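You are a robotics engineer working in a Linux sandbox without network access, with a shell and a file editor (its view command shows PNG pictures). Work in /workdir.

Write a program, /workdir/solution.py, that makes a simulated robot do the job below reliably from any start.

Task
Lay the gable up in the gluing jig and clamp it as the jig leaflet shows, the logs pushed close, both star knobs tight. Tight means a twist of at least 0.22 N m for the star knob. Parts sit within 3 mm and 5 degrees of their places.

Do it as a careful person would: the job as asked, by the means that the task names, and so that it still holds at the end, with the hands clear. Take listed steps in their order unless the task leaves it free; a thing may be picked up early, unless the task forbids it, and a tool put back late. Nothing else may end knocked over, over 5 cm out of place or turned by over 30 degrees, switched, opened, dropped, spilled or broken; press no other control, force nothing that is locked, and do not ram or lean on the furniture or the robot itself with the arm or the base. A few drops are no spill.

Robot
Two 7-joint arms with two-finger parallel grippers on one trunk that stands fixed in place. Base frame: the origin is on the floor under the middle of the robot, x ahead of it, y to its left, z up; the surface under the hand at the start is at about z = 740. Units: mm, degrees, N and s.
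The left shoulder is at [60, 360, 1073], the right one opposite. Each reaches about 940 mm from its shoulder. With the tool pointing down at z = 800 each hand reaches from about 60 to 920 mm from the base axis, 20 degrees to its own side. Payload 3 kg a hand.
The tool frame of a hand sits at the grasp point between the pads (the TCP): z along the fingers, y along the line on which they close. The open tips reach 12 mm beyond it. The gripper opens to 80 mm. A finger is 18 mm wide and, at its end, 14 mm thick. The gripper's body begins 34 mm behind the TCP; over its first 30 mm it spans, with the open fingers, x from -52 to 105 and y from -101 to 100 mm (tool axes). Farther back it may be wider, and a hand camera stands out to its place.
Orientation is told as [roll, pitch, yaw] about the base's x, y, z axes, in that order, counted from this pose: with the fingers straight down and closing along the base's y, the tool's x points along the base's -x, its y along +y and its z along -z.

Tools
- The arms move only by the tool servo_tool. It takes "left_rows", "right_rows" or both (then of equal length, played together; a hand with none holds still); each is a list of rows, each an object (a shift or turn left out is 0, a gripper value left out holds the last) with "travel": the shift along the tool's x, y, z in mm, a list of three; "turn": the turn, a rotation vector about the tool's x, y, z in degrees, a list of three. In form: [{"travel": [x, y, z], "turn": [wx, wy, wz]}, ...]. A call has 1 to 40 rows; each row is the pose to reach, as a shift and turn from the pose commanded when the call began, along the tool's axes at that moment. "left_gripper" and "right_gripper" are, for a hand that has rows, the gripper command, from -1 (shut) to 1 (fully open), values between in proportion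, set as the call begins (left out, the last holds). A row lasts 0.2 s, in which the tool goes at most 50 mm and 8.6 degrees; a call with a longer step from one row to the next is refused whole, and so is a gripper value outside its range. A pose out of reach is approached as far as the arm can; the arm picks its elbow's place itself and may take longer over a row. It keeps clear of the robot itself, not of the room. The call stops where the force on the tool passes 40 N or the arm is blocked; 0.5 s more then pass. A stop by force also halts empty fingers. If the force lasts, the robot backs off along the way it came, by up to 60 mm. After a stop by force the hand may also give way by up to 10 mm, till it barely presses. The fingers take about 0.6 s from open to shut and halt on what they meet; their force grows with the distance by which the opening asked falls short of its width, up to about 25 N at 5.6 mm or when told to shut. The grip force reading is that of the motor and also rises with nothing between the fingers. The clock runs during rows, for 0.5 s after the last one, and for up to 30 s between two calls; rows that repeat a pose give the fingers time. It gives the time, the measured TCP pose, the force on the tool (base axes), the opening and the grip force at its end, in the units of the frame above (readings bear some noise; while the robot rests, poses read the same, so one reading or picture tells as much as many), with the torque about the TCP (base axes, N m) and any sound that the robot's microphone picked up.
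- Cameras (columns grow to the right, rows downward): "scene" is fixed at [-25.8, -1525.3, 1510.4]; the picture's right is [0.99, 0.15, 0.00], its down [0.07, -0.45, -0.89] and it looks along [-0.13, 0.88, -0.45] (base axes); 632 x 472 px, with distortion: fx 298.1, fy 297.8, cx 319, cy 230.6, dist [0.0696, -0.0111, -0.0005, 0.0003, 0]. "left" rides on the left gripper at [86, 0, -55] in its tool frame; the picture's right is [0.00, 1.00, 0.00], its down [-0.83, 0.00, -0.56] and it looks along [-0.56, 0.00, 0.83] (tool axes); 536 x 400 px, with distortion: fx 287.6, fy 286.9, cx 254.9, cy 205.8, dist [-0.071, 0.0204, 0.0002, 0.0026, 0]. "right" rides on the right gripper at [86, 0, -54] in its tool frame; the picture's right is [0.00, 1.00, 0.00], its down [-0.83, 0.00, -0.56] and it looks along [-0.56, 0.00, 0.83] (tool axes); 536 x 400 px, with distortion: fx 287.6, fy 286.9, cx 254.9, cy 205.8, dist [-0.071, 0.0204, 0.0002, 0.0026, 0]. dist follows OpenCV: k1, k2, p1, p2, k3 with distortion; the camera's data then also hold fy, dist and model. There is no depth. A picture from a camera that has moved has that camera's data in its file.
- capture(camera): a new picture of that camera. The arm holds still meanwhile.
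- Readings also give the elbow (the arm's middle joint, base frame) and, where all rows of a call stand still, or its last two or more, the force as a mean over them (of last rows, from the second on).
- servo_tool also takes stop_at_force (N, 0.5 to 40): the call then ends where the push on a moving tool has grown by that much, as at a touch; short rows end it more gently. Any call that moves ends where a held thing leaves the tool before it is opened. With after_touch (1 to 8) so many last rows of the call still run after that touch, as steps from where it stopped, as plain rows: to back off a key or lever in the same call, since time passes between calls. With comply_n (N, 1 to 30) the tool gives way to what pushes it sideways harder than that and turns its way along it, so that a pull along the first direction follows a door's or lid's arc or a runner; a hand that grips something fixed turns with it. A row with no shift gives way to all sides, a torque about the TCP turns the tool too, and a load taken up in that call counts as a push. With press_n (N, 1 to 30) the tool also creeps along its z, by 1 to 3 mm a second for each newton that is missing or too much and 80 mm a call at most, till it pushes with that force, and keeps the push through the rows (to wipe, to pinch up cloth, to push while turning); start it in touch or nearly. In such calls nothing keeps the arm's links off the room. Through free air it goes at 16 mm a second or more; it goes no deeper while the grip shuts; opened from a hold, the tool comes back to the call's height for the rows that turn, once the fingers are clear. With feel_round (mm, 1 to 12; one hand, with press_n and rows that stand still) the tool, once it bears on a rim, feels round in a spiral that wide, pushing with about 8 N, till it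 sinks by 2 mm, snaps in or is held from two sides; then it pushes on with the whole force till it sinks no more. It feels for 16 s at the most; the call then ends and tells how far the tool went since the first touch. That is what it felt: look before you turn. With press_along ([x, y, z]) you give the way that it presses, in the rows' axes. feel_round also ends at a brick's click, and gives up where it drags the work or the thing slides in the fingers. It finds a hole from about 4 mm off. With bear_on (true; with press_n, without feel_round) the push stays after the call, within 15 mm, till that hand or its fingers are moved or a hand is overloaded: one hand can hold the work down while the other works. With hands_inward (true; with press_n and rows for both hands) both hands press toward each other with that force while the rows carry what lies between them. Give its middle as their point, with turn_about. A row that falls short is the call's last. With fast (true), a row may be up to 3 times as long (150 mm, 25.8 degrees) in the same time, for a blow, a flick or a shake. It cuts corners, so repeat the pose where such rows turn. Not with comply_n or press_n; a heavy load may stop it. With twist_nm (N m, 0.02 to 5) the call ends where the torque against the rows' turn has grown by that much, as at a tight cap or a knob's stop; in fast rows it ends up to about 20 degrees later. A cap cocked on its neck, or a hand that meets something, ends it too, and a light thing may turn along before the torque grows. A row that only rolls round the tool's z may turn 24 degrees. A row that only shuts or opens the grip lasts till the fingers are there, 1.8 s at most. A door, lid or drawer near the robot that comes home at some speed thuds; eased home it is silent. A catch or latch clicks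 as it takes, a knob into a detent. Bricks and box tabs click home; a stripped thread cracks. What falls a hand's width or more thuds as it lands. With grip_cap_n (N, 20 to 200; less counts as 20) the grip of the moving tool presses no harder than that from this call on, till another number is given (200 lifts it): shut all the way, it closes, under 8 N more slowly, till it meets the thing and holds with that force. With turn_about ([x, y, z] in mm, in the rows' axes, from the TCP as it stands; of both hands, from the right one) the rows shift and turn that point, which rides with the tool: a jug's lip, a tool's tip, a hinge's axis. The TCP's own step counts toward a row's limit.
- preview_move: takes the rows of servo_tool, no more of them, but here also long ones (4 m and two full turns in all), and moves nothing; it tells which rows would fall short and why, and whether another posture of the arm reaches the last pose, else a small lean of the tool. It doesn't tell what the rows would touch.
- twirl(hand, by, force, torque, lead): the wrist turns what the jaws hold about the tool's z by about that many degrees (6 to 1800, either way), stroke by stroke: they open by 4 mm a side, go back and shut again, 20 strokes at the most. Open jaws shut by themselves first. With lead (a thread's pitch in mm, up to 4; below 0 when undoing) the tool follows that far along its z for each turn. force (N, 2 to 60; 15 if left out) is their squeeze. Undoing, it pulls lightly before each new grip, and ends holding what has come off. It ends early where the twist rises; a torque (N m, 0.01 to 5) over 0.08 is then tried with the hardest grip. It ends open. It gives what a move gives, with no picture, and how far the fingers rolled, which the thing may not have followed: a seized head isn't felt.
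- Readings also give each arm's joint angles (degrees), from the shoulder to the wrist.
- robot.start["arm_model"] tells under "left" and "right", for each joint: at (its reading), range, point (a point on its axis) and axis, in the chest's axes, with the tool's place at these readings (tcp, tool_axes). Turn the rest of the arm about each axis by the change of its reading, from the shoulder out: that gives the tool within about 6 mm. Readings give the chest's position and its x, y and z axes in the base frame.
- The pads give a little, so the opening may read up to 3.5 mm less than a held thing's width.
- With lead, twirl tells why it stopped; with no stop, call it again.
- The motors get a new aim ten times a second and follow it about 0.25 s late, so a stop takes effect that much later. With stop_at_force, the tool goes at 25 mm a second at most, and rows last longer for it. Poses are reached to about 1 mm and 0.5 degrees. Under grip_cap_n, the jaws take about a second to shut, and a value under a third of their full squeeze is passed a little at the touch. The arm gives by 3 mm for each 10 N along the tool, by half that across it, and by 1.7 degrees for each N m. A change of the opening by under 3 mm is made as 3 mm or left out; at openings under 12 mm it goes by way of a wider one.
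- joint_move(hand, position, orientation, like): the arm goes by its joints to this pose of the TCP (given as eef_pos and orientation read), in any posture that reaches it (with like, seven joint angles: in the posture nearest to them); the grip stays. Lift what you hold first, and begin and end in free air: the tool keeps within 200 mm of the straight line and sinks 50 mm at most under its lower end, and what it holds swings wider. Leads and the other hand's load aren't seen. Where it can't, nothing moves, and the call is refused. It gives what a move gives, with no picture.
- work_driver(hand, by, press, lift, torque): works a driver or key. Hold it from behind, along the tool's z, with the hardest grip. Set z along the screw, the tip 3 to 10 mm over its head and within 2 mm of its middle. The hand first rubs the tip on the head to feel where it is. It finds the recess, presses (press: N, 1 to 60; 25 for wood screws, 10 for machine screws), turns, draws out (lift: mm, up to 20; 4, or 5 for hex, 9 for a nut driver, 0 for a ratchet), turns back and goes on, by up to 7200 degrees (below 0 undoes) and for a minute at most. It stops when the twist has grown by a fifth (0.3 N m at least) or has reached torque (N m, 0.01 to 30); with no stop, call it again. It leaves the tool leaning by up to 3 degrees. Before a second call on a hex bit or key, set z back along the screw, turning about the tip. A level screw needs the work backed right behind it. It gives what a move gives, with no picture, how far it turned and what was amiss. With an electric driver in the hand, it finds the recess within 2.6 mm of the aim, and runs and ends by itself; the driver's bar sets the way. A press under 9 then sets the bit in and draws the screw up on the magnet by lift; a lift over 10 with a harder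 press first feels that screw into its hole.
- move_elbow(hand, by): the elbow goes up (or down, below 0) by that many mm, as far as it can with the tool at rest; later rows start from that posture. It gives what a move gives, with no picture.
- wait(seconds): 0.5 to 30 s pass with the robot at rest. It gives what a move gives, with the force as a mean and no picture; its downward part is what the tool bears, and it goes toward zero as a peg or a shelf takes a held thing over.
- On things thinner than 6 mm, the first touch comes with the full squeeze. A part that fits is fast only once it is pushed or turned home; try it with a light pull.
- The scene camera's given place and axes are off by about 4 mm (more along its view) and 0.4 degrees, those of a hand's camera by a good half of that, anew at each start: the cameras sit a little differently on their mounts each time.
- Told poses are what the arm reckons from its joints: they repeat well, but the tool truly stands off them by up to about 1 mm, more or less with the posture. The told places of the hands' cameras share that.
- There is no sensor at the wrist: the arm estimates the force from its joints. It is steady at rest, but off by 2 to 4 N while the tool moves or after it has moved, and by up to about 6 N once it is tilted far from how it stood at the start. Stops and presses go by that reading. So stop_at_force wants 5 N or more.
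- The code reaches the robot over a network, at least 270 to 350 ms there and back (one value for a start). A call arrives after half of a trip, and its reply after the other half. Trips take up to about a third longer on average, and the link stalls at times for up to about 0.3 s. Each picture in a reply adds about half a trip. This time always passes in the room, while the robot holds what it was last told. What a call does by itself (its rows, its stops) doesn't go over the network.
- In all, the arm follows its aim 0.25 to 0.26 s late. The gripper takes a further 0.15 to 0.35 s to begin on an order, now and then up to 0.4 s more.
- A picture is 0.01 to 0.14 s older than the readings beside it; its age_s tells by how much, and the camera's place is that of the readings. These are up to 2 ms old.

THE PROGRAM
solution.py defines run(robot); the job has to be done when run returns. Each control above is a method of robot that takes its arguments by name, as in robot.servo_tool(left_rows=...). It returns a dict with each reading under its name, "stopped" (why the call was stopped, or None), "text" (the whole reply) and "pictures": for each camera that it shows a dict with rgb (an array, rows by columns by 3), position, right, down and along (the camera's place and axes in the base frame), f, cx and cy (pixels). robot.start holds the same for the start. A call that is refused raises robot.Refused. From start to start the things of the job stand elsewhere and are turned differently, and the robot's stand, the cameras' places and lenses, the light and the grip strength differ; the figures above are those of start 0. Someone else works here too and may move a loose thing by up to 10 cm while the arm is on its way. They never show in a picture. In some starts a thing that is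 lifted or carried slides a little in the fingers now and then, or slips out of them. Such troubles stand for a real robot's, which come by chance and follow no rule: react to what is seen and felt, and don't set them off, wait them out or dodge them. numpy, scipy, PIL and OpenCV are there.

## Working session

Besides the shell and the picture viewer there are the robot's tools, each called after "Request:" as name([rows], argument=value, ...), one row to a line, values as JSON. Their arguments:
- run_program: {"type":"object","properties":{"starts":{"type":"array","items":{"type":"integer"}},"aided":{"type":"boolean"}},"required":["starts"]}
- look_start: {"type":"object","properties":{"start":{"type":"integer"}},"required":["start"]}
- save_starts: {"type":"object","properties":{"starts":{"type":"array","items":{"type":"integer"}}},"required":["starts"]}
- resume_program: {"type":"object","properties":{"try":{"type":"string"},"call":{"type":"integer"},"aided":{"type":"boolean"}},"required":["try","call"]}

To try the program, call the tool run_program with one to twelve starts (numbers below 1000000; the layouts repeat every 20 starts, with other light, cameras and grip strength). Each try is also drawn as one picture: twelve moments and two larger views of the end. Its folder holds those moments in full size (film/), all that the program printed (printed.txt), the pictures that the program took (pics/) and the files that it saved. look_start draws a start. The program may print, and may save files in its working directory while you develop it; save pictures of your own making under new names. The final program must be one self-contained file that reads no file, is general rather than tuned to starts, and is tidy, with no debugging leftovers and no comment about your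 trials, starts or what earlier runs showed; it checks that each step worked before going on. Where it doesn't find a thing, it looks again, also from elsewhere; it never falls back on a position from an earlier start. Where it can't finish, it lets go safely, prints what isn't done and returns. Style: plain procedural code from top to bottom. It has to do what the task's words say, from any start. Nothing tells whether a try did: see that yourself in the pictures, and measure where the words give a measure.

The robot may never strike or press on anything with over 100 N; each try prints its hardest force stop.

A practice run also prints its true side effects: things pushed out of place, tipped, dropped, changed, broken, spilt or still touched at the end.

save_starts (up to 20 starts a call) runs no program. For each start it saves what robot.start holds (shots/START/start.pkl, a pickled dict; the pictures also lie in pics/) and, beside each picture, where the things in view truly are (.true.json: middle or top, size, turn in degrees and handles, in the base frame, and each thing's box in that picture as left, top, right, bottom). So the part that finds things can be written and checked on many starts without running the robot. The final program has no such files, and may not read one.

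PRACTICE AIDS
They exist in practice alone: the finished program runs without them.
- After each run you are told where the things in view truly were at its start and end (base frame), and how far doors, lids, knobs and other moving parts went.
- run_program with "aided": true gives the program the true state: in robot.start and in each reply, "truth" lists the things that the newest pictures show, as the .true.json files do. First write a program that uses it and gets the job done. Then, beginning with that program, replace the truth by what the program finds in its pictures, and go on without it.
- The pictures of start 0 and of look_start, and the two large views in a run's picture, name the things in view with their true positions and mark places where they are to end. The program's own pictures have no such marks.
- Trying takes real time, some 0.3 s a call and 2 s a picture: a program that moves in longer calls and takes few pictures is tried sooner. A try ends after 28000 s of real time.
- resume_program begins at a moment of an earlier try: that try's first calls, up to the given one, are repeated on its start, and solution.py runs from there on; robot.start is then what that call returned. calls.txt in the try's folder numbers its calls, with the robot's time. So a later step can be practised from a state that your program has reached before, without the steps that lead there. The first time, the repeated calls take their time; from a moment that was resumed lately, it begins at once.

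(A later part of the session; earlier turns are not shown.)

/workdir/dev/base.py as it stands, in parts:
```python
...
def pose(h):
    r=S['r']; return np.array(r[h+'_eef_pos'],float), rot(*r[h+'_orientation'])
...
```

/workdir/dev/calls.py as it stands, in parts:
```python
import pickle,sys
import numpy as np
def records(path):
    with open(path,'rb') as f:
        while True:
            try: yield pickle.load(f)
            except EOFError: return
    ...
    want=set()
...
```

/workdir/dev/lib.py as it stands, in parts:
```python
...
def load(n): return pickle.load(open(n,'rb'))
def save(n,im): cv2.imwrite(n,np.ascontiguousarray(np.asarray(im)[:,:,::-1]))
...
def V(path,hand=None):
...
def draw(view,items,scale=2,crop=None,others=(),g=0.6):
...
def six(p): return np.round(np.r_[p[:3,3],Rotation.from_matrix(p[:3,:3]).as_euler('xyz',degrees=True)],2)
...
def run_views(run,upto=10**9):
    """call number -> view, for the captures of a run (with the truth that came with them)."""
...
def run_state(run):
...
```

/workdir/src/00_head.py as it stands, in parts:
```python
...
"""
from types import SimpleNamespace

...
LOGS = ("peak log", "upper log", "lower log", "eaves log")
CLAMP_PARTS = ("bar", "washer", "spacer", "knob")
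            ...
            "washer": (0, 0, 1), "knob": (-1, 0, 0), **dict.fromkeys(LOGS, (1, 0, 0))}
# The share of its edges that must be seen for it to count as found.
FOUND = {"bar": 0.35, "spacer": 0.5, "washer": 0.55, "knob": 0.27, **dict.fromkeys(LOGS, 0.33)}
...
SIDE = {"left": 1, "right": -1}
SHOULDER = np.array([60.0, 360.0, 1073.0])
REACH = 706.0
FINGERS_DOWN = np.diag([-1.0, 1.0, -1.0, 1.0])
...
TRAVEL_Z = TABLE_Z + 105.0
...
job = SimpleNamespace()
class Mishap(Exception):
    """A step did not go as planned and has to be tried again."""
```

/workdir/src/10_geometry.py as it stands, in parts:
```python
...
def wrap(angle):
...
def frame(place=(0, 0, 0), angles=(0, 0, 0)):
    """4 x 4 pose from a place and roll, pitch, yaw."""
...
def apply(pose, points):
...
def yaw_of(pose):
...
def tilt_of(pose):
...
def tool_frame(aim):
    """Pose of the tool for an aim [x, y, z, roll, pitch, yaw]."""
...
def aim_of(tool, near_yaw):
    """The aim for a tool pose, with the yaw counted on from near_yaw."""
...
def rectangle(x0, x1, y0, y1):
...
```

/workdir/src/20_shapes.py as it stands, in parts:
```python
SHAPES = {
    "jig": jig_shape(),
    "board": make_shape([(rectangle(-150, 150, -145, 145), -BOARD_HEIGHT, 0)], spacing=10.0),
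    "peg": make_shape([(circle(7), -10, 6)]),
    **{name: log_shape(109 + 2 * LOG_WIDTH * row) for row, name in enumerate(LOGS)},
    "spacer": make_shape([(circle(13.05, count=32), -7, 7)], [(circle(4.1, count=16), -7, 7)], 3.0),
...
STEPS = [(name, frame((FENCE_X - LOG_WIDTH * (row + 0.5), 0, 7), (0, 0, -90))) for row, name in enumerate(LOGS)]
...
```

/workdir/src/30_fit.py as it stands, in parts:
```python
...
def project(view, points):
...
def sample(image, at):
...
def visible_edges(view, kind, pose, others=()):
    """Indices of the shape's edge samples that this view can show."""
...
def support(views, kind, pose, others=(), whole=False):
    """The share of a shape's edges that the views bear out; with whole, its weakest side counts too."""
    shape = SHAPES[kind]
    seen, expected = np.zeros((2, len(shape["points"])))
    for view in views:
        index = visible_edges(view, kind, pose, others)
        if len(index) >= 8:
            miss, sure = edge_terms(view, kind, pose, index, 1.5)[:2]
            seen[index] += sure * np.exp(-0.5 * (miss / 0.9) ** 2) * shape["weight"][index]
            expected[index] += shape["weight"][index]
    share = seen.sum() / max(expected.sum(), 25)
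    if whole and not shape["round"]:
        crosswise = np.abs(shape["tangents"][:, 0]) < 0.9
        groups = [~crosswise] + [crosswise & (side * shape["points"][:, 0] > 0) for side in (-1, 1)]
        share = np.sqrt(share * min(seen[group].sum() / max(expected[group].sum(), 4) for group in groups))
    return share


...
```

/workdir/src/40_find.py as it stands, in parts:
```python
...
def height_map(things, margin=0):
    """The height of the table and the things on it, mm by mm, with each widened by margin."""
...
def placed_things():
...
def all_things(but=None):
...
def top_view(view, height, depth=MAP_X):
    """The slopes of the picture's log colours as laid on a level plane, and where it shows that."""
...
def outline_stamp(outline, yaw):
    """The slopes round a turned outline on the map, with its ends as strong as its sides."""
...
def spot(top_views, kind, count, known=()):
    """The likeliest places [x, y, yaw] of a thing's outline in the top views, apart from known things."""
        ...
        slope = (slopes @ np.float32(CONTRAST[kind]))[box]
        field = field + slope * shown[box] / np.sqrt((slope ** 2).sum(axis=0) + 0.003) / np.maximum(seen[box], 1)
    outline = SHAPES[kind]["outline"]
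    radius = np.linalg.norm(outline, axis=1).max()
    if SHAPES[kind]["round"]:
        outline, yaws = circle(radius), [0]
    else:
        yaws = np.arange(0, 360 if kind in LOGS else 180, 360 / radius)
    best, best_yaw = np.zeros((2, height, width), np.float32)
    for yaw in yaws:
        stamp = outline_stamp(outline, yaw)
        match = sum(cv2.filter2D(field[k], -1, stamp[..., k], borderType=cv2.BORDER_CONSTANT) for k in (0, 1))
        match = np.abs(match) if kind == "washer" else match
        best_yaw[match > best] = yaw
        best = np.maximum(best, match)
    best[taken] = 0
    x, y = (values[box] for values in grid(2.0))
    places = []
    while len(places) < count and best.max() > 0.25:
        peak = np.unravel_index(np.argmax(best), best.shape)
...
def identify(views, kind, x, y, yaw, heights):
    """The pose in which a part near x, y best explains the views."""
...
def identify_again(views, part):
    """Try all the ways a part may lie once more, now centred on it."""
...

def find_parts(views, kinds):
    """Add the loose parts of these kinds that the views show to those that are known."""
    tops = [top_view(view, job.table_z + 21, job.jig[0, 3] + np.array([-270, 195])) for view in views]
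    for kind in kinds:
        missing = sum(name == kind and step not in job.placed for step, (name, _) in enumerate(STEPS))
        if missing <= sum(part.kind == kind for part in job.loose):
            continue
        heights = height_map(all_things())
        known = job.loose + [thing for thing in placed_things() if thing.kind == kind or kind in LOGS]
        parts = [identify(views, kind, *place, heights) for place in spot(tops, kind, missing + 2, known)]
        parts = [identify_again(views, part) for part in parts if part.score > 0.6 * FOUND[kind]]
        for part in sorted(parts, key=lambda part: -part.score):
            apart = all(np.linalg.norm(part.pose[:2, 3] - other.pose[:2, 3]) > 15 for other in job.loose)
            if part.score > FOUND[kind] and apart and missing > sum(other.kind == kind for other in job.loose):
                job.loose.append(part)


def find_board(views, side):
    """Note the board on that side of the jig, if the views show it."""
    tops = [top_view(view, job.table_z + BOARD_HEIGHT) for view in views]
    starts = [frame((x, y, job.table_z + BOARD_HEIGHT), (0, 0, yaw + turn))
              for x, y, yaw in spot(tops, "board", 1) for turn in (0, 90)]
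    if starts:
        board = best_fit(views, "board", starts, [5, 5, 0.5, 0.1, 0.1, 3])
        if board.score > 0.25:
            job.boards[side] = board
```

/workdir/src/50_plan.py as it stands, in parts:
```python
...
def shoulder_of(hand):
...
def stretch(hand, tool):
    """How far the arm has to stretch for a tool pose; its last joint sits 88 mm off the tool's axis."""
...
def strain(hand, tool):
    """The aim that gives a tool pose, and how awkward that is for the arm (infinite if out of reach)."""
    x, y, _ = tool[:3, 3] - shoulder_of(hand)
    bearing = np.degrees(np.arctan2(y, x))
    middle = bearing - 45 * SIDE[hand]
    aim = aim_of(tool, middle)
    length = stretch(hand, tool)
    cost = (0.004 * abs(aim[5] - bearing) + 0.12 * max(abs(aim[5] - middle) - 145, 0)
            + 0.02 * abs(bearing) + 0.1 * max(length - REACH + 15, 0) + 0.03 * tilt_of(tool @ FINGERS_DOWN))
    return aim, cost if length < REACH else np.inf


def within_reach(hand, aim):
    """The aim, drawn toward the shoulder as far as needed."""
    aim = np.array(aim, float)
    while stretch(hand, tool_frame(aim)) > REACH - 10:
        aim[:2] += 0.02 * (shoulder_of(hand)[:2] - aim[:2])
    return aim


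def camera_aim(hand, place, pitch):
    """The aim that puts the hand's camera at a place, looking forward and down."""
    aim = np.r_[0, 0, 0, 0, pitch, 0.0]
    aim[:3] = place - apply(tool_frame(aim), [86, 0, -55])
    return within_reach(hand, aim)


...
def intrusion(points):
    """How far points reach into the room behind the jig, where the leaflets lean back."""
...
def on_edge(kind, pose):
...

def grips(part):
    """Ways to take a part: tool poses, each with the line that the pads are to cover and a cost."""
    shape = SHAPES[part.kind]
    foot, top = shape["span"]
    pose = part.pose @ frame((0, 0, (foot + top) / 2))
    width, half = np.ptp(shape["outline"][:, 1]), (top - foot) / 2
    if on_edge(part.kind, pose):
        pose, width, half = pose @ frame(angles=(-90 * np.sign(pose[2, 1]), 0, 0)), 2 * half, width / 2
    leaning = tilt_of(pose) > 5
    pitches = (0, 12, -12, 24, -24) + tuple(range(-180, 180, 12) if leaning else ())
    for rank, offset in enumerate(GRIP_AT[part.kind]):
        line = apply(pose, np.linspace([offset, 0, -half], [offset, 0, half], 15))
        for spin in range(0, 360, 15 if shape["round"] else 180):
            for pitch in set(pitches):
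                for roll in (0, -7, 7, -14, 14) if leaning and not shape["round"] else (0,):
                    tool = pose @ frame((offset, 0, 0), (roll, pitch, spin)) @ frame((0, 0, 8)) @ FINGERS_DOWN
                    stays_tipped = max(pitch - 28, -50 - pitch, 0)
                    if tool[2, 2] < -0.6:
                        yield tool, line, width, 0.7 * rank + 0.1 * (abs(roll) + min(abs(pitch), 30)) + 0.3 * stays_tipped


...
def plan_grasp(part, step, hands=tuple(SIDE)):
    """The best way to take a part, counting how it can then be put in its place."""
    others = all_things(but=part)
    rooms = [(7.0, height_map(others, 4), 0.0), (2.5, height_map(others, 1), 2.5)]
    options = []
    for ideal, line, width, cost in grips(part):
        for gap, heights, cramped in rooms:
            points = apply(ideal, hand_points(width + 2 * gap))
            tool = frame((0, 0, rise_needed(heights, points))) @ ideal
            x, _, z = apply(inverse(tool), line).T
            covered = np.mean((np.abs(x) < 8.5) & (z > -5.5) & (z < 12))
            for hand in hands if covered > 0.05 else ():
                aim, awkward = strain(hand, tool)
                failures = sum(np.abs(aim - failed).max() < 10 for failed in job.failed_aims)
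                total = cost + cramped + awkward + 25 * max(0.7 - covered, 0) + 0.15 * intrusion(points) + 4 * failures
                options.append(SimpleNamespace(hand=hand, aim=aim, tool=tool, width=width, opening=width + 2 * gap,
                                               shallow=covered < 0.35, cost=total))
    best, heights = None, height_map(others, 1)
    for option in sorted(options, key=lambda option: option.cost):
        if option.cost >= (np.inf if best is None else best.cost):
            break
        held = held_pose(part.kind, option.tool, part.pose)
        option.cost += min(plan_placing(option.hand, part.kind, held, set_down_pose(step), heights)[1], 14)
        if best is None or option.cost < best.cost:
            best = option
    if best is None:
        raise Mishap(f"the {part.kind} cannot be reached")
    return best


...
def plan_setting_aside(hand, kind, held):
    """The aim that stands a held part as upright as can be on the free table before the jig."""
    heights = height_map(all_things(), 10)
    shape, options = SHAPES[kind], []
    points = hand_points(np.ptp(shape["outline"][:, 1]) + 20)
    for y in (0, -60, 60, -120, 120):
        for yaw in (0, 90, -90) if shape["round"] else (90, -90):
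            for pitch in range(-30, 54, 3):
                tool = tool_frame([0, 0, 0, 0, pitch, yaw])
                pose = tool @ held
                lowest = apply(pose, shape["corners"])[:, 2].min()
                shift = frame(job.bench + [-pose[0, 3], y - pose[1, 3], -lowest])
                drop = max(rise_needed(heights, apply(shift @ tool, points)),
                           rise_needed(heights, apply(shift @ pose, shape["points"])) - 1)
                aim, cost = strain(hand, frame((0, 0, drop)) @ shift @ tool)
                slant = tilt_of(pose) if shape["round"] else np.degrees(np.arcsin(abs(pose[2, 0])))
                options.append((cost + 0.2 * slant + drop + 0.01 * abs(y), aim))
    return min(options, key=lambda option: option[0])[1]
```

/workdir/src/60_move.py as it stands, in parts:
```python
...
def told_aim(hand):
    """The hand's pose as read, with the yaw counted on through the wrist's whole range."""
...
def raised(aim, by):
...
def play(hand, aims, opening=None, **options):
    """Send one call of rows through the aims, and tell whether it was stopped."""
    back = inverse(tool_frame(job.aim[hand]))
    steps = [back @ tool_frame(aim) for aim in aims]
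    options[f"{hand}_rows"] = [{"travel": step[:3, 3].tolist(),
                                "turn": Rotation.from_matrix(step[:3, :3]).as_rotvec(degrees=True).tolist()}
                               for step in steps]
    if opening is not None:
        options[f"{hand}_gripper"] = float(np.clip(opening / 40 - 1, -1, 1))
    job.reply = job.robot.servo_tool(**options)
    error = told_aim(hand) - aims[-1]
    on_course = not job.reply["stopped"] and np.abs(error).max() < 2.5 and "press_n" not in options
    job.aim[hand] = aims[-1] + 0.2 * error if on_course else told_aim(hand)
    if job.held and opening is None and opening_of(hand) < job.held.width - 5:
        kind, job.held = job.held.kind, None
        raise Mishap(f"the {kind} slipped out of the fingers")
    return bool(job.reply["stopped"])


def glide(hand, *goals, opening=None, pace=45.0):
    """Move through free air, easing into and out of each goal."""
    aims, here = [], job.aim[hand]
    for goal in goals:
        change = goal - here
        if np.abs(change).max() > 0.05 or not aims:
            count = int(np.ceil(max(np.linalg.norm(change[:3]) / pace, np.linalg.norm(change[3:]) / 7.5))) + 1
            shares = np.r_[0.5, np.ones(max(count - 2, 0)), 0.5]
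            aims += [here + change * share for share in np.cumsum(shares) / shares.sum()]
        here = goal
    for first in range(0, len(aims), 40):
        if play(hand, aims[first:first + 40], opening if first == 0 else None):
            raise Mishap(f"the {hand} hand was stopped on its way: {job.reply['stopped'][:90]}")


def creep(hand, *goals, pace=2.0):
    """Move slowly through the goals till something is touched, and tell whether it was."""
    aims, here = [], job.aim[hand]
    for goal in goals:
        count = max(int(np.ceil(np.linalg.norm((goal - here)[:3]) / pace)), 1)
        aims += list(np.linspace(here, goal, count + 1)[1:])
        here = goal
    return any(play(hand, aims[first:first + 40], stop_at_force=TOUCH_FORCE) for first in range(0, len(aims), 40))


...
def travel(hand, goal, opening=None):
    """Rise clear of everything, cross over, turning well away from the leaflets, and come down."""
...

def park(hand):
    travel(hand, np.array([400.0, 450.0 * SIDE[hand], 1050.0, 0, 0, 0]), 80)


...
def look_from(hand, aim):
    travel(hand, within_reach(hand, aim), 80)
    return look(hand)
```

```bash
cd /workdir && rm runs/009_start116/calls.pkl.x 2>/dev/null; cp -r src src_v1 && python - <<'E'
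import re
def sub(f,a,b,n=1):
    s=open(f).read(); assert s.count(a)>=1,(f,a); 
    if n==1: assert s.count(a)==1,(f,a,s.count(a))
    open(f,'w').write(s.replace(a,b))
f='src/00_head.py'
sub(f,'from types import','from contextlib import suppress\nfrom types import')
sub(f,'# The share of its edges that must','''# Its log of red over blue, less that of the jig's base.
TINT = {"spacer": -0.12, "bar": 0.58, "washer": -0.65, "knob": -0.65, **dict.fromkeys(LOGS, -0.27)}
# The share of its edges that must''')
sub(f,'REACH = 706.0','NEAREST, FARTHEST = 224.0, 706.0')
sub(f,'''    """A step did not go as planned and has to be tried again."""
''','''    """A step did not go as planned and has to be tried again."""


class Shortfall(Mishap):
    """The arm did not get to where it was sent."""
''')
f='src/50_plan.py'
sub(f,'''    cost = (0.004 * abs(aim[5] - bearing) + 0.12 * max(abs(aim[5] - middle) - 145, 0)
            + 0.02 * abs(bearing) + 0.1 * max(length - REACH + 15, 0) + 0.03 * tilt_of(tool @ FINGERS_DOWN))
    return aim, cost if length < REACH else np.inf
''','''    cost = (0.004 * abs(aim[5] - bearing) + 0.12 * max(abs(aim[5] - middle) - 145, 0) + 0.02 * abs(bearing)
            + 0.1 * max(length - FARTHEST + 15, NEAREST + 20 - length, 0) + 0.03 * tilt_of(tool @ FINGERS_DOWN))
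    return aim, cost if NEAREST < length < FARTHEST else np.inf
''')
sub(f,'> REACH - 10:','> FARTHEST - 10:')
sub(f,'''def camera_aim(hand''','''def eased(hand, aim):
    """The aim, with the hand leant away from the shoulder as far as the elbow needs."""
    axis = np.cross([0, 0, 1], aim[:3] - shoulder_of(hand))
    lean = Rotation.from_rotvec(axis / np.linalg.norm(axis) * 0.5, degrees=True).as_matrix()
    tool = tool_frame(aim)
    while stretch(hand, tool) < NEAREST and tool[2, 2] < -0.5:
        tool[:3, :3] = lean @ tool[:3, :3]
    return aim_of(tool, aim[5])


def camera_aim(hand''')
sub(f,'''                failures = sum(np.abs(aim - failed).max() < 10 for failed in job.failed_aims)
                total = cost + cramped + awkward + 25 * max(0.7 - covered, 0) + 0.15 * intrusion(points) + 4 * failures
''','''                total = cost + cramped + awkward + 25 * max(0.7 - covered, 0) + 0.15 * intrusion(points)
                for failed in job.failed_grasps:
                    if failed.hand == hand and np.linalg.norm(aim[:3] - failed.aim[:3]) < 60:
                        total += 1 + 4 * (np.abs(aim - failed.aim).max() < 10)
''')
sub(f,'''                shift = frame(job.bench + [-pose[0, 3], y - pose[1, 3], -lowest])
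''','''                x = -20 * tipping_way(pose)[0] if on_edge(kind, pose) else 0
                shift = frame(job.bench + [x - pose[0, 3], y - pose[1, 3], -lowest])
''')
sub(f,'''def grips(part):''','''def tipping_way(pose):
    """The level direction in which a log on its edge must fall to turn its short side away from the robot."""
    return np.sign(pose[2, 1] * pose[0, 2]) * pose[:3, 2] * [1, 1, 0]


def grips(part):''')
f='src/60_move.py'
sub(f,'''    error = told_aim(hand) - aims[-1]
    on_course = not job.reply["stopped"] and np.abs(error).max() < 2.5 and "press_n" not in options
    job.aim[hand] = aims[-1] + 0.2 * error if on_course else told_aim(hand)
''','''    error = told_aim(hand) - aims[-1]
    ran_freely = not job.reply["stopped"] and "press_n" not in options
    job.aim[hand] = aims[-1] + 0.2 * error if ran_freely and np.abs(error).max() < 2.5 else told_aim(hand)
''')
sub(f,'''        raise Mishap(f"the {kind} slipped out of the fingers")
''','''        raise Mishap(f"the {kind} slipped out of the fingers")
    if ran_freely and np.abs(error).max() > 5:
        raise Shortfall(f"the {hand} arm did not get there")
''')
sub(f,'''    aims, here = [], job.aim[hand]
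    for goal in goals:
        change = goal - here
        if np.abs(change).max() > 0.05 or not aims:
            count = int(np.ceil(max(np.linalg.norm(change[:3]) / pace, np.linalg.norm(change[3:]) / 7.5))) + 1
            shares = np.r_[0.5, np.ones(max(count - 2, 0)), 0.5]
            aims += [here + change * share for share in np.cumsum(shares) / shares.sum()]
        here = goal
    for first in range(0, len(aims), 40):
        if play(hand, aims[first:first + 40], opening if first == 0 else None):
''','''    aims, here = [job.aim[hand]], job.aim[hand]
    for goal in goals:
        if np.abs(goal - here).max() > 0.05 or len(aims) == 1:
            shares = np.r_[0.5, np.ones(rows_between(here, goal, pace, 7.5) - 1), 0.5]
            for share in np.cumsum(shares) / shares.sum():
                aim = eased(hand, here + (goal - here) * share)
                aims += list(np.linspace(aims[-1], aim, rows_between(aims[-1], aim, 48, 8) + 1)[1:])
        here = goal
    for first in range(1, len(aims), 40):
        if play(hand, aims[first:first + 40], opening if first == 1 else None):
''')
sub(f,'''def glide(hand''','''def rows_between(start, goal, pace, turn):
    """How many rows a move takes, with so much shift and turn in each."""
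    angles = np.abs(goal - start)[3:]
    return max(int(np.ceil(max(np.linalg.norm((goal - start)[:3]) / pace, np.hypot(angles[0] + angles[2], angles[1]) / turn))), 1)


def glide(hand''')
sub(f,'''        count = max(int(np.ceil(np.linalg.norm((goal - here)[:3]) / pace)), 1)
        aims += list(np.linspace(here, goal, count + 1)[1:])
''','''        aims += list(np.linspace(here, goal, rows_between(here, goal, pace, 2) + 1)[1:])
''')
sub(f,'''def park(hand):
    travel(hand, np.array([400.0, 450.0 * SIDE[hand], 1050.0, 0, 0, 0]), 80)
''','''def parking_aim(hand):
    return np.array([380.0, 760.0 * SIDE[hand], 1100.0, 0, 0, 20.0 * SIDE[hand]])


def park(hand):
    travel(hand, parking_aim(hand), 80)


def unwind(hand):
    """Lift the hand high, and bring an arm that has run into a limit back to its first posture."""
    with suppress(Shortfall):
        glide(hand, within_reach(hand, raised(job.aim[hand], parking_aim(hand)[2] - job.aim[hand][2])))
    if job.aim[hand][2] > TRAVEL_Z + 60:
        job.reply = job.robot.joint_move(hand=hand, position=parking_aim(hand)[:3].tolist(), orientation=parking_aim(hand)[3:].tolist(),
                                         like=list(job.robot.start[f"{hand}_joint angles"]))
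        job.aim[hand] = told_aim(hand)
''')
sub(f,'''    travel(hand, within_reach(hand, aim), 80)
''','''    with suppress(Shortfall):
        travel(hand, within_reach(hand, aim), 80)
''')
f='src/40_find.py'
s=open(f).read()
a=s.index('def find_parts('); b=s.index('def find_board(')
s=s[:a]+'''def tint(views, kind, pose, inset):
    """The log of red over blue where the views show a thing, a little inside its edges."""
    colours = [np.ones((1, 3))]
    for view in views:
        points = SHAPES[kind]["points"][visible_edges(view, kind, pose)] * inset
        if len(points):
            colours.append(sample(view["image"], project(view, apply(pose, points))[None])[0])
    red, _, blue = np.log(np.vstack(colours) + 4).T
    return np.median(red - blue)


def likeness(views, kind, pose):
    """1 where the views show the right colour for a part at this pose, less where they do not."""
    off = tint(views, kind, pose, 0.7) - job.jig_tint[views[0]["hand"]] - TINT[kind]
    return np.exp(-(max(abs(off) - 0.3, 0) / 0.25) ** 2)


def find_parts(views):
    """Add the loose parts that the views show to those that are known."""
    level = job.table_z + 21
    tops = [top_view(view, level, job.jig[0, 3] + np.array([-270, 195])) for view in views]
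    for kind in LOGS[::-1] + CLAMP_PARTS:
        missing = (sum(name == kind and step not in job.placed for step, (name, _) in enumerate(STEPS))
                   - sum(part.kind == kind for part in job.loose))
        if missing <= 0:
            continue
        heights = height_map(all_things())
        known = job.loose + [thing for thing in placed_things() if thing.kind == kind or kind in LOGS]
        parts = []
        for x, y, yaw in spot(tops, kind, missing + 6, known):
            if sum(part.score > FOUND[kind] + 0.2 for part in parts) >= missing:
                break
            if likeness(views, kind, frame((x, y, level - 7), (0, 0, yaw))) < 0.3:
                continue
            part = identify(views, kind, x, y, yaw, heights)
            if part.score > 0.6 * FOUND[kind]:
                part = identify_again(views, part)
                part.score *= likeness(views, kind, part.pose) * 0.85 ** times_doubted(part)
                parts = [other for other in parts if distance(other, part) > 15 or other.score > part.score]
                if part.score > FOUND[kind] and all(distance(other, part) > 15 for other in parts + job.loose):
                    parts.append(part)
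        job.loose += sorted(parts, key=lambda part: -part.score)[:missing]


def distance(thing, other):
    return np.linalg.norm(thing.pose[:2, 3] - other.pose[:2, 3])


def times_doubted(part):
    """How often a closer look has failed to show such a part at this place."""
    return sum(other.kind == part.kind and distance(other, part) < 6 for other in job.doubted)


'''+s[b:]
open(f,'w').write(s)
sub(f,'''    best, best_yaw = np.zeros((2, height, width), np.float32)
    for yaw in yaws:
        stamp = outline_stamp(outline, yaw)
''','''    stamps = [(outline_stamp(outline, yaw), yaw) for yaw in yaws]
    if kind in LOGS + ("bar",):
        on_its_edge = rectangle(outline[:, 0].min(), outline[:, 0].max(), -8, 8)
        stamps += [(0.9 * outline_stamp(on_its_edge, yaw), yaw) for yaw in yaws if yaw < 180]
    best, best_yaw = np.zeros((2, height, width), np.float32)
    for stamp, yaw in stamps:
''')
E
sed -i 's/find_parts(vs,LOGS\[::-1\] if h==.left. else CLAMP_PARTS)/find_parts(vs)/' dev/t_col.py
cat > dev/t_find.py <<'E'
exec(open('/workdir/dev/lib.py').read())
import time
M=load('dev/mounts.pkl')
for k,((s,h),(m,J)) in enumerate(M.items()):
    if len(sys.argv)>1 and h!=sys.argv[1]: continue
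    T=load(f'runs/008_start{s}/truth.pkl'); t0=time.time()
    job.mount[h]=m; job.jig=J; job.table_z=J[2,3]-21; job.boards={}; job.pegs=[]; job.doubted=[]; job.loose=[]; job.placed={} if h=='left' else {k:STEPS[k][1] for k in range(4)}
    job.jig_tint={h:tint([V(f'runs/008_start{s}/{h}_cal{k}.pkl') for k in range(4)],'jig',J,[.9,.9,0])}
    vs=[V(f'runs/008_start{s}/{h}_sur{k}.pkl') for k in range(4)]
    find_board(vs,1); b=job.boards.get(1); find_parts(vs); line=[]
    for p in [b]+job.loose:
        tr=[t for t in T if all(w in t['name'] for w in p.kind.split())]
        t=min(tr,key=lambda t:np.linalg.norm(t['centre']-p.pose[:3,3])); e=np.linalg.norm((t['centre']-p.pose[:3,3])[:2 if p is b else 3])
        line.append('%s %.2f e%.1f'%(p.kind.split()[0],p.score,e)+(' T%d/%d'%(tilt_of(p.pose),t['tilt']) if max(tilt_of(p.pose),t['tilt'])>1.5 else '')+(' Y%d'%wrap(yaw_of(p.pose)-t['yaw']) if p is not b and not SHAPES[p.kind]['round'] and abs(wrap(yaw_of(p.pose)-t['yaw']))>1.5 else ''))
    print(s,h[0],round(time.time()-t0),'s',' | '.join(line),flush=True)
E
export OMP_NUM_THREADS=1 OPENBLAS_NUM_THREADS=1; (python dev/t_find.py left > /tmp/l.txt 2>&1 &  python dev/t_find.py right > /tmp/r.txt 2>&1; wait); cat /tmp/l.txt /tmp/r.txt
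```

```text
0 l 18 s board 0.72 e1.4 | eaves 0.65 e1.2 | lower 0.43 e1.7 | upper 0.55 e1.2 | peak 0.50 e2.4 | knob 0.28 e602.9 T93/39
23 l 16 s board 0.79 e0.7 | eaves 0.58 e1.9 | lower 0.64 e2.1 | upper 0.57 e1.9 | peak 0.62 e1.4 | knob 0.34 e633.6 T100/0 | knob 0.31 e654.2 T79/0
24 l 16 s board 0.84 e0.3 | eaves 0.72 e1.9 | lower 0.68 e1.0 T12/14 | upper 0.67 e2.2 | peak 0.56 e1.3
32 l 18 s board 0.81 e1.0 | eaves 0.84 e0.6 | lower 0.89 e0.3 | upper 0.77 e1.0 | peak 0.61 e1.2 | spacer 0.58 e346.6 T101/0
33 l 18 s board 0.83 e0.2 | eaves 0.78 e0.9 | lower 0.68 e0.5 | upper 0.72 e1.0 | peak 0.50 e1.1 T10/14 | spacer 0.54 e338.8 T100/0 | knob 0.28 e789.4 T80/0 | knob 0.27 e841.0 T80/0
34 l 20 s board 0.80 e0.6 | eaves 0.69 e1.7 | lower 0.60 e1.4 | upper 0.66 e1.4 | peak 0.51 e2.4 T26/28 | spacer 0.56 e287.4 T77/29
36 l 15 s board 0.77 e0.8 | eaves 0.68 e1.6 | lower 0.74 e0.9 | upper 0.60 e1.4 | peak 0.48 e4.3 T91/90 Y179
18 l 17 s board 0.83 e0.4 | eaves 0.75 e1.1 | lower 0.87 e1.2 | upper 0.58 e1.0 | peak 0.53 e0.9 | knob 0.27 e716.3 T83/0
0 r 13 s board 0.70 e1.0 | bar 0.72 e1.4 T28/30 | bar 0.60 e1.2 | washer 0.88 e1.1 | washer 0.86 e1.0 | spacer 0.83 e0.5 | spacer 0.65 e1.2 T34/35 | knob 0.52 e0.6 | knob 0.36 e0.5 T39/39
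23 r 13 s board 0.81 e1.3 | bar 0.86 e1.5 | bar 0.82 e1.7 | washer 0.87 e2.0 | washer 0.87 e2.3 | spacer 0.92 e1.4 | spacer 0.80 e1.8 | knob 0.69 e2.4 | knob 0.42 e2.0 T40/39
24 r 9 s board 0.69 e0.6 | bar 0.67 e1.0 T7/11 | bar 0.49 e0.6 | washer 0.76 e1.6 | washer 0.73 e1.7 | spacer 0.70 e1.4 | spacer 0.67 e1.7 | knob 0.65 e1.9 | knob 0.58 e1.8
32 r 8 s board 0.71 e0.1 | bar 0.90 e0.3 | bar 0.80 e0.2 | washer 0.86 e0.9 | washer 0.84 e0.9 | spacer 0.86 e0.7 | spacer 0.78 e1.1 | knob 0.65 e0.9 T0/3 | knob 0.63 e0.7
33 r 9 s board 0.72 e0.3 | bar 0.71 e1.0 | bar 0.51 e3.0 T10/10 | washer 0.71 e1.7 | washer 0.71 e1.5 | spacer 0.69 e1.5 | spacer 0.65 e1.6 | knob 0.61 e1.3 | knob 0.56 e0.9
34 r 7 s board 0.81 e1.2 | bar 0.88 e1.4 | bar 0.82 e0.8 | washer 0.89 e1.8 | washer 0.87 e1.8 | spacer 0.78 e1.6 | spacer 0.75 e0.7 T28/29 | knob 0.67 e1.9 | knob 0.57 e1.7
36 r 8 s board 0.81 e0.6 | bar 0.88 e0.6 | bar 0.86 e0.2 | washer 0.89 e1.3 | washer 0.85 e1.3 | spacer 0.86 e1.2 | spacer 0.82 e1.4 | knob 0.66 e1.1 | knob 0.65 e1.3
18 r 8 s board 0.81 e0.2 | bar 0.84 e0.5 | bar 0.73 e0.4 | washer 0.86 e0.9 | washer 0.83 e1.0 | spacer 0.88 e1.0 | spacer 0.65 e1.8 T26/27 | knob 0.66 e1.1 | knob 0.60 e1.1
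```

```bash
cd /workdir && export OMP_NUM_THREADS=1 OPENBLAS_NUM_THREADS=1 && cat > dev/t2.py <<'E'
exec(open('/workdir/dev/lib.py').read())
M=load('dev/mounts.pkl'); rows=[]
for s in (23,32,33,34):
    h='left'; m,J=M[s,h]
    job.mount[h]=m; job.jig=J; job.table_z=J[2,3]-21; job.boards={}; job.pegs=[]; job.doubted=[]; job.loose=[]; job.placed={}
    job.jig_tint={h:tint([V(f'runs/008_start{s}/{h}_cal{k}.pkl') for k in range(4)],'jig',J,[.9,.9,0])}
    vs=[V(f'runs/008_start{s}/{h}_sur{k}.pkl') for k in range(4)]
    find_board(vs,1); find_parts(vs)
    for p in job.loose[4:]:
        print(s,p.kind,six(p.pose)-np.r_[J[:2,3],0,0,0,0],p.score,[len(visible_edges(v,p.kind,p.pose)) for v in vs])
        rows.append(np.hstack([draw(v,[(p.kind,p.pose)],2,(160,160)) for v in vs]))
save('pics/t2.png',np.vstack([np.hstack([a,b]) for a,b in zip(rows[::2],rows[1::2]+[rows[0]*0])]))
E
python dev/t2.py
```

```text
23 knob [-192.13004326  286.43108264  766.76       -164.24         79.01       -162.84      ] 0.33639978813795146 [92, 0, 0, 71]
23 knob [-196.24004326  307.30108264  768.45         -6.3          79.52        174.64      ] 0.312649567984833 [81, 0, 0, 82]
32 spacer [-90.59155803  35.10771958 769.72       179.8         78.23         0.1       ] 0.5763522314312565 [28, 0, 0, 0]
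33 spacer [ -90.26771724   35.13388756  770.88       -178.52         79.81          0.39      ] 0.5396537581823939 [31, 0, 0, 0]
33 knob [-121.82771724  384.34388756  771.79          7.26         80.49          6.56      ] 0.28436469649543633 [71, 0, 0, 83]
33 knob [-119.54771724  437.73388756  766.12         71.62         57.87         72.92      ] 0.270415701247977 [83, 0, 0, 77]
34 spacer [-89.82849922  34.11516088 769.67        -0.79        77.86        -0.83      ] 0.5591629656545078 [29, 0, 0, 0]
```

View /workdir/pics/t2.png

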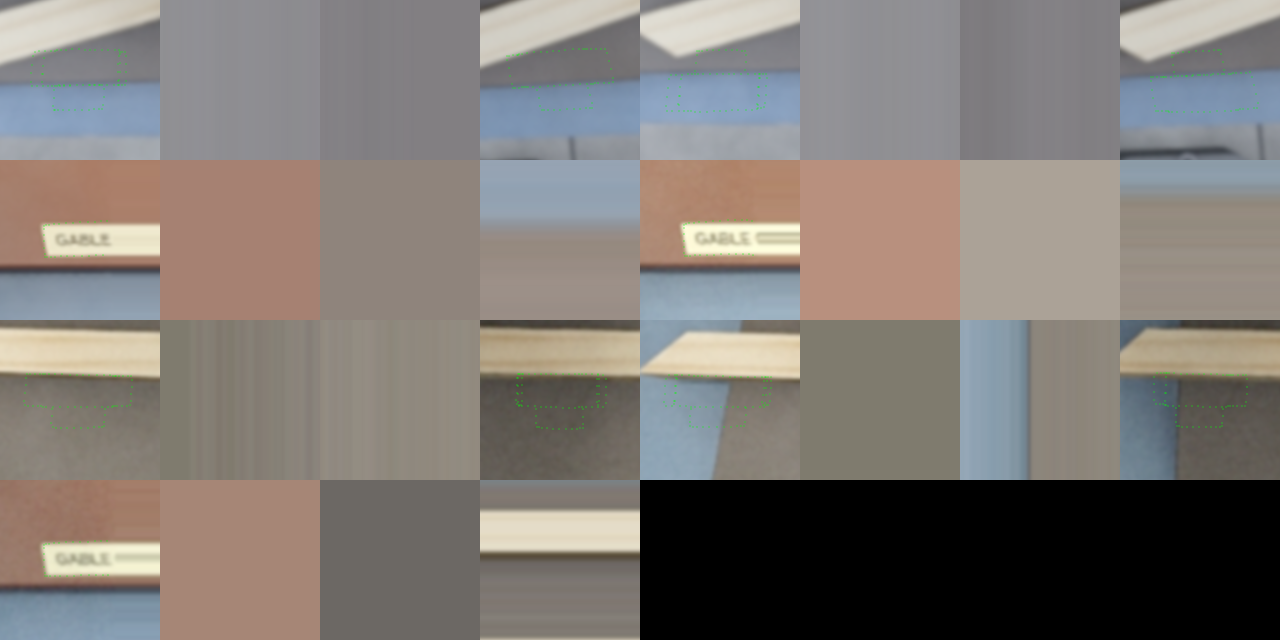

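```bash
cd /workdir && cat > dev/ed.py <<'E'
def sub(f,a,b,n=1):
    f='/workdir/src/'+f if not f.startswith('/') else f
    s=open(f).read(); assert s.count(a)==n,(f,a,s.count(a))
    open(f,'w').write(s.replace(a,b))
def between(f,a,b,new):
    f='/workdir/src/'+f
    s=open(f).read(); i=s.index(a); j=s.index(b,i) if b else len(s)
    open(f,'w').write(s[:i]+new+s[j:])
E
python - <<'E'
import sys; sys.path.insert(0,'dev')
from ed import *
sub('30_fit.py','''    if whole and not shape["round"]:
        crosswise = np.abs(shape["tangents"][:, 0]) < 0.9
        groups = [~crosswise] + [crosswise & (side * shape["points"][:, 0] > 0) for side in (-1, 1)]
''','''    if whole and (not shape["round"] or abs(pose[2, 2]) < 0.6):
        if shape["round"]:
            crosswise, lengthwise = shape["tangents"][:, 2] > 0.9, np.cross(pose[2, :3], [0, 0, 1])
        else:
            crosswise, lengthwise = np.abs(shape["tangents"][:, 0]) < 0.9, [1, 0, 0]
        groups = [~crosswise] + [crosswise & (side * shape["points"] @ lengthwise > 0) for side in (-1, 1)]
''')
sub('40_find.py','''def find_parts(views):
    """Add the loose parts that the views show''','''def find_parts(views, kinds):
    """Add the loose parts of these kinds that the views show''')
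sub('40_find.py','for kind in LOGS[::-1] + CLAMP_PARTS:','for kind in kinds:')
E
sed -i 's/find_parts(vs)/find_parts(vs,LOGS[::-1]+CLAMP_PARTS)/' dev/t_find.py dev/t2.py
export OMP_NUM_THREADS=1 OPENBLAS_NUM_THREADS=1
cat > dev/t1.py <<'E'
exec(open('dev/lib.py').read())
run='runs/009_start116'
vs=run_views(run,96); run_state(run)
job.jig_tint={'right':tint([vs[i] for i in (5,7,9,11)],'jig',job.jig,[.9,.9,0]),'left':tint([vs[i] for i in (14,16,18,20)],'jig',job.jig,[.9,.9,0])}
for ids in ((59,61,63,65),(68,70,72,74),(89,91,93,95)):
    job.loose=[]
    views=[vs[i] for i in ids]; 
    if ids[0]==68: find_board(views,-1)
    find_parts(views,LOGS[::-1]+CLAMP_PARTS)
    for p in job.loose: print(ids[0],p.kind,six(p.pose),round(p.score,2))
E
(python dev/t_find.py left > /tmp/l.txt 2>&1 &  python dev/t1.py > /tmp/r.txt 2>&1; wait); cat /tmp/l.txt /tmp/r.txt
```

```text
0 l 16 s board 0.72 e1.4 | eaves 0.65 e1.2 | lower 0.43 e1.7 | upper 0.55 e1.2 | peak 0.50 e2.4
23 l 14 s board 0.79 e0.7 | eaves 0.58 e1.9 | lower 0.64 e2.1 | upper 0.57 e1.9 | peak 0.62 e1.4
24 l 16 s board 0.84 e0.3 | eaves 0.72 e1.9 | lower 0.68 e1.0 T12/14 | upper 0.67 e2.2 | peak 0.56 e1.3
32 l 18 s board 0.81 e1.0 | eaves 0.84 e0.6 | lower 0.89 e0.3 | upper 0.77 e1.0 | peak 0.61 e1.2
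33 l 17 s board 0.83 e0.2 | eaves 0.78 e0.9 | lower 0.68 e0.5 | upper 0.72 e1.0 | peak 0.50 e1.1 T10/14
34 l 16 s board 0.80 e0.6 | eaves 0.69 e1.7 | lower 0.60 e1.4 | upper 0.66 e1.4 | peak 0.51 e2.4 T26/28
36 l 14 s board 0.77 e0.8 | eaves 0.68 e1.6 | lower 0.74 e0.9 | upper 0.60 e1.4 | peak 0.48 e4.3 T91/90 Y179
18 l 16 s board 0.83 e0.4 | eaves 0.75 e1.1 | lower 0.87 e1.2 | upper 0.58 e1.0 | peak 0.53 e0.9
59 knob [ 476.29 -202.46  756.06   62.8    51.64  -23.24] 0.36
68 bar [ 552.75 -438.8   754.22   -0.04    0.12  106.97] 0.82
68 bar [ 486.55 -281.13  754.2     0.04   -0.13   91.86] 0.8
68 washer [ 623.97 -323.74  757.91    0.      0.01    0.47] 0.85
68 washer [ 626.54 -253.81  758.35   -0.      0.     -0.1 ] 0.78
68 spacer [ 640.19 -401.24  756.04   -0.02   -0.04    1.43] 0.8
68 spacer [ 689.5  -473.08  756.     -0.06   -0.02   -0.18] 0.74
68 knob [ 742.57 -413.24  758.69    0.04    0.02   39.97] 0.59
68 knob [ 690.98 -269.17  758.92    0.01    0.01    4.42] 0.56
89 washer [ 626.64 -254.31  758.08   -0.08   -0.01    0.11] 0.94
89 washer [ 624.93 -324.69  757.97   -0.06   -0.03   -0.15] 0.72
89 knob [ 475.66 -200.9   760.92   66.28   39.48  -16.61] 0.33
```

```bash
cd /workdir && export OMP_NUM_THREADS=1 OPENBLAS_NUM_THREADS=1
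cat > dev/t1.py <<'E'
exec(open('dev/lib.py').read())
run='runs/009_start116'
vs=run_views(run,96); run_state(run)
job.jig_tint={'right':tint([vs[i] for i in (5,7,9,11)],'jig',job.jig,[.9,.9,0]),'left':tint([vs[i] for i in (14,16,18,20)],'jig',job.jig,[.9,.9,0])}
views=[vs[i] for i in (59,61,63,65)]
tops=[top_view(v, job.table_z + 21, job.jig[0, 3] + np.array([-270, 195])) for v in views]
pl=spot(tops,'peak log',20,[])
for p in pl: print(np.round(p),likeness(views,'peak log',frame((*p[:2],754),(0,0,p[2]))))
ims=[]
for sl,sh in tops:
    s=sl@np.float32([1,0,0]); m=np.sqrt((s**2).sum(0)); ims.append(np.dstack([m/np.sqrt(m**2+.003)*255*sh]*3)[250:500,100:300].astype(np.uint8))
save('pics/t1.png',cv2.resize(np.hstack(ims),None,fx=2,fy=2))
print(tint(views,'peak log',frame((469.9,-27.8,750.9),(90,0,90)),.7)-job.jig_tint['left'])
E
python dev/t1.py
```

```text
[692. 246. 267.] 1.0
[626. 216. 267.] 1.0
[532. -30.  91.] 1.0
[496. 252. 267.] 1.0
[ 484. -256.   91.] 0.06730679610298175
[690. 282.  91.] 1.0
[624. 238.  91.] 1.0
[626. 270. 267.] 1.0
[ 484. -278.   91.] 0.06075271782173854
[530.  54.  91.] 1.0
[468. -28.  91.] 1.0
[626. 292.  85.] 1.0
[530.  -4.  91.] 1.0
[790. -16.  91.] 0.9908565246567808
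[ 486. -306.  273.] 0.05777802726993489
[468.  -6.  91.] 1.0
[640. -34. 267.] 0.19102504619757582
[ 530. -110.   91.] 1.0
[532. -56. 267.] 1.0
[ 784. -130.   91.] 0.6408108604792778
-0.3772330872673737
```

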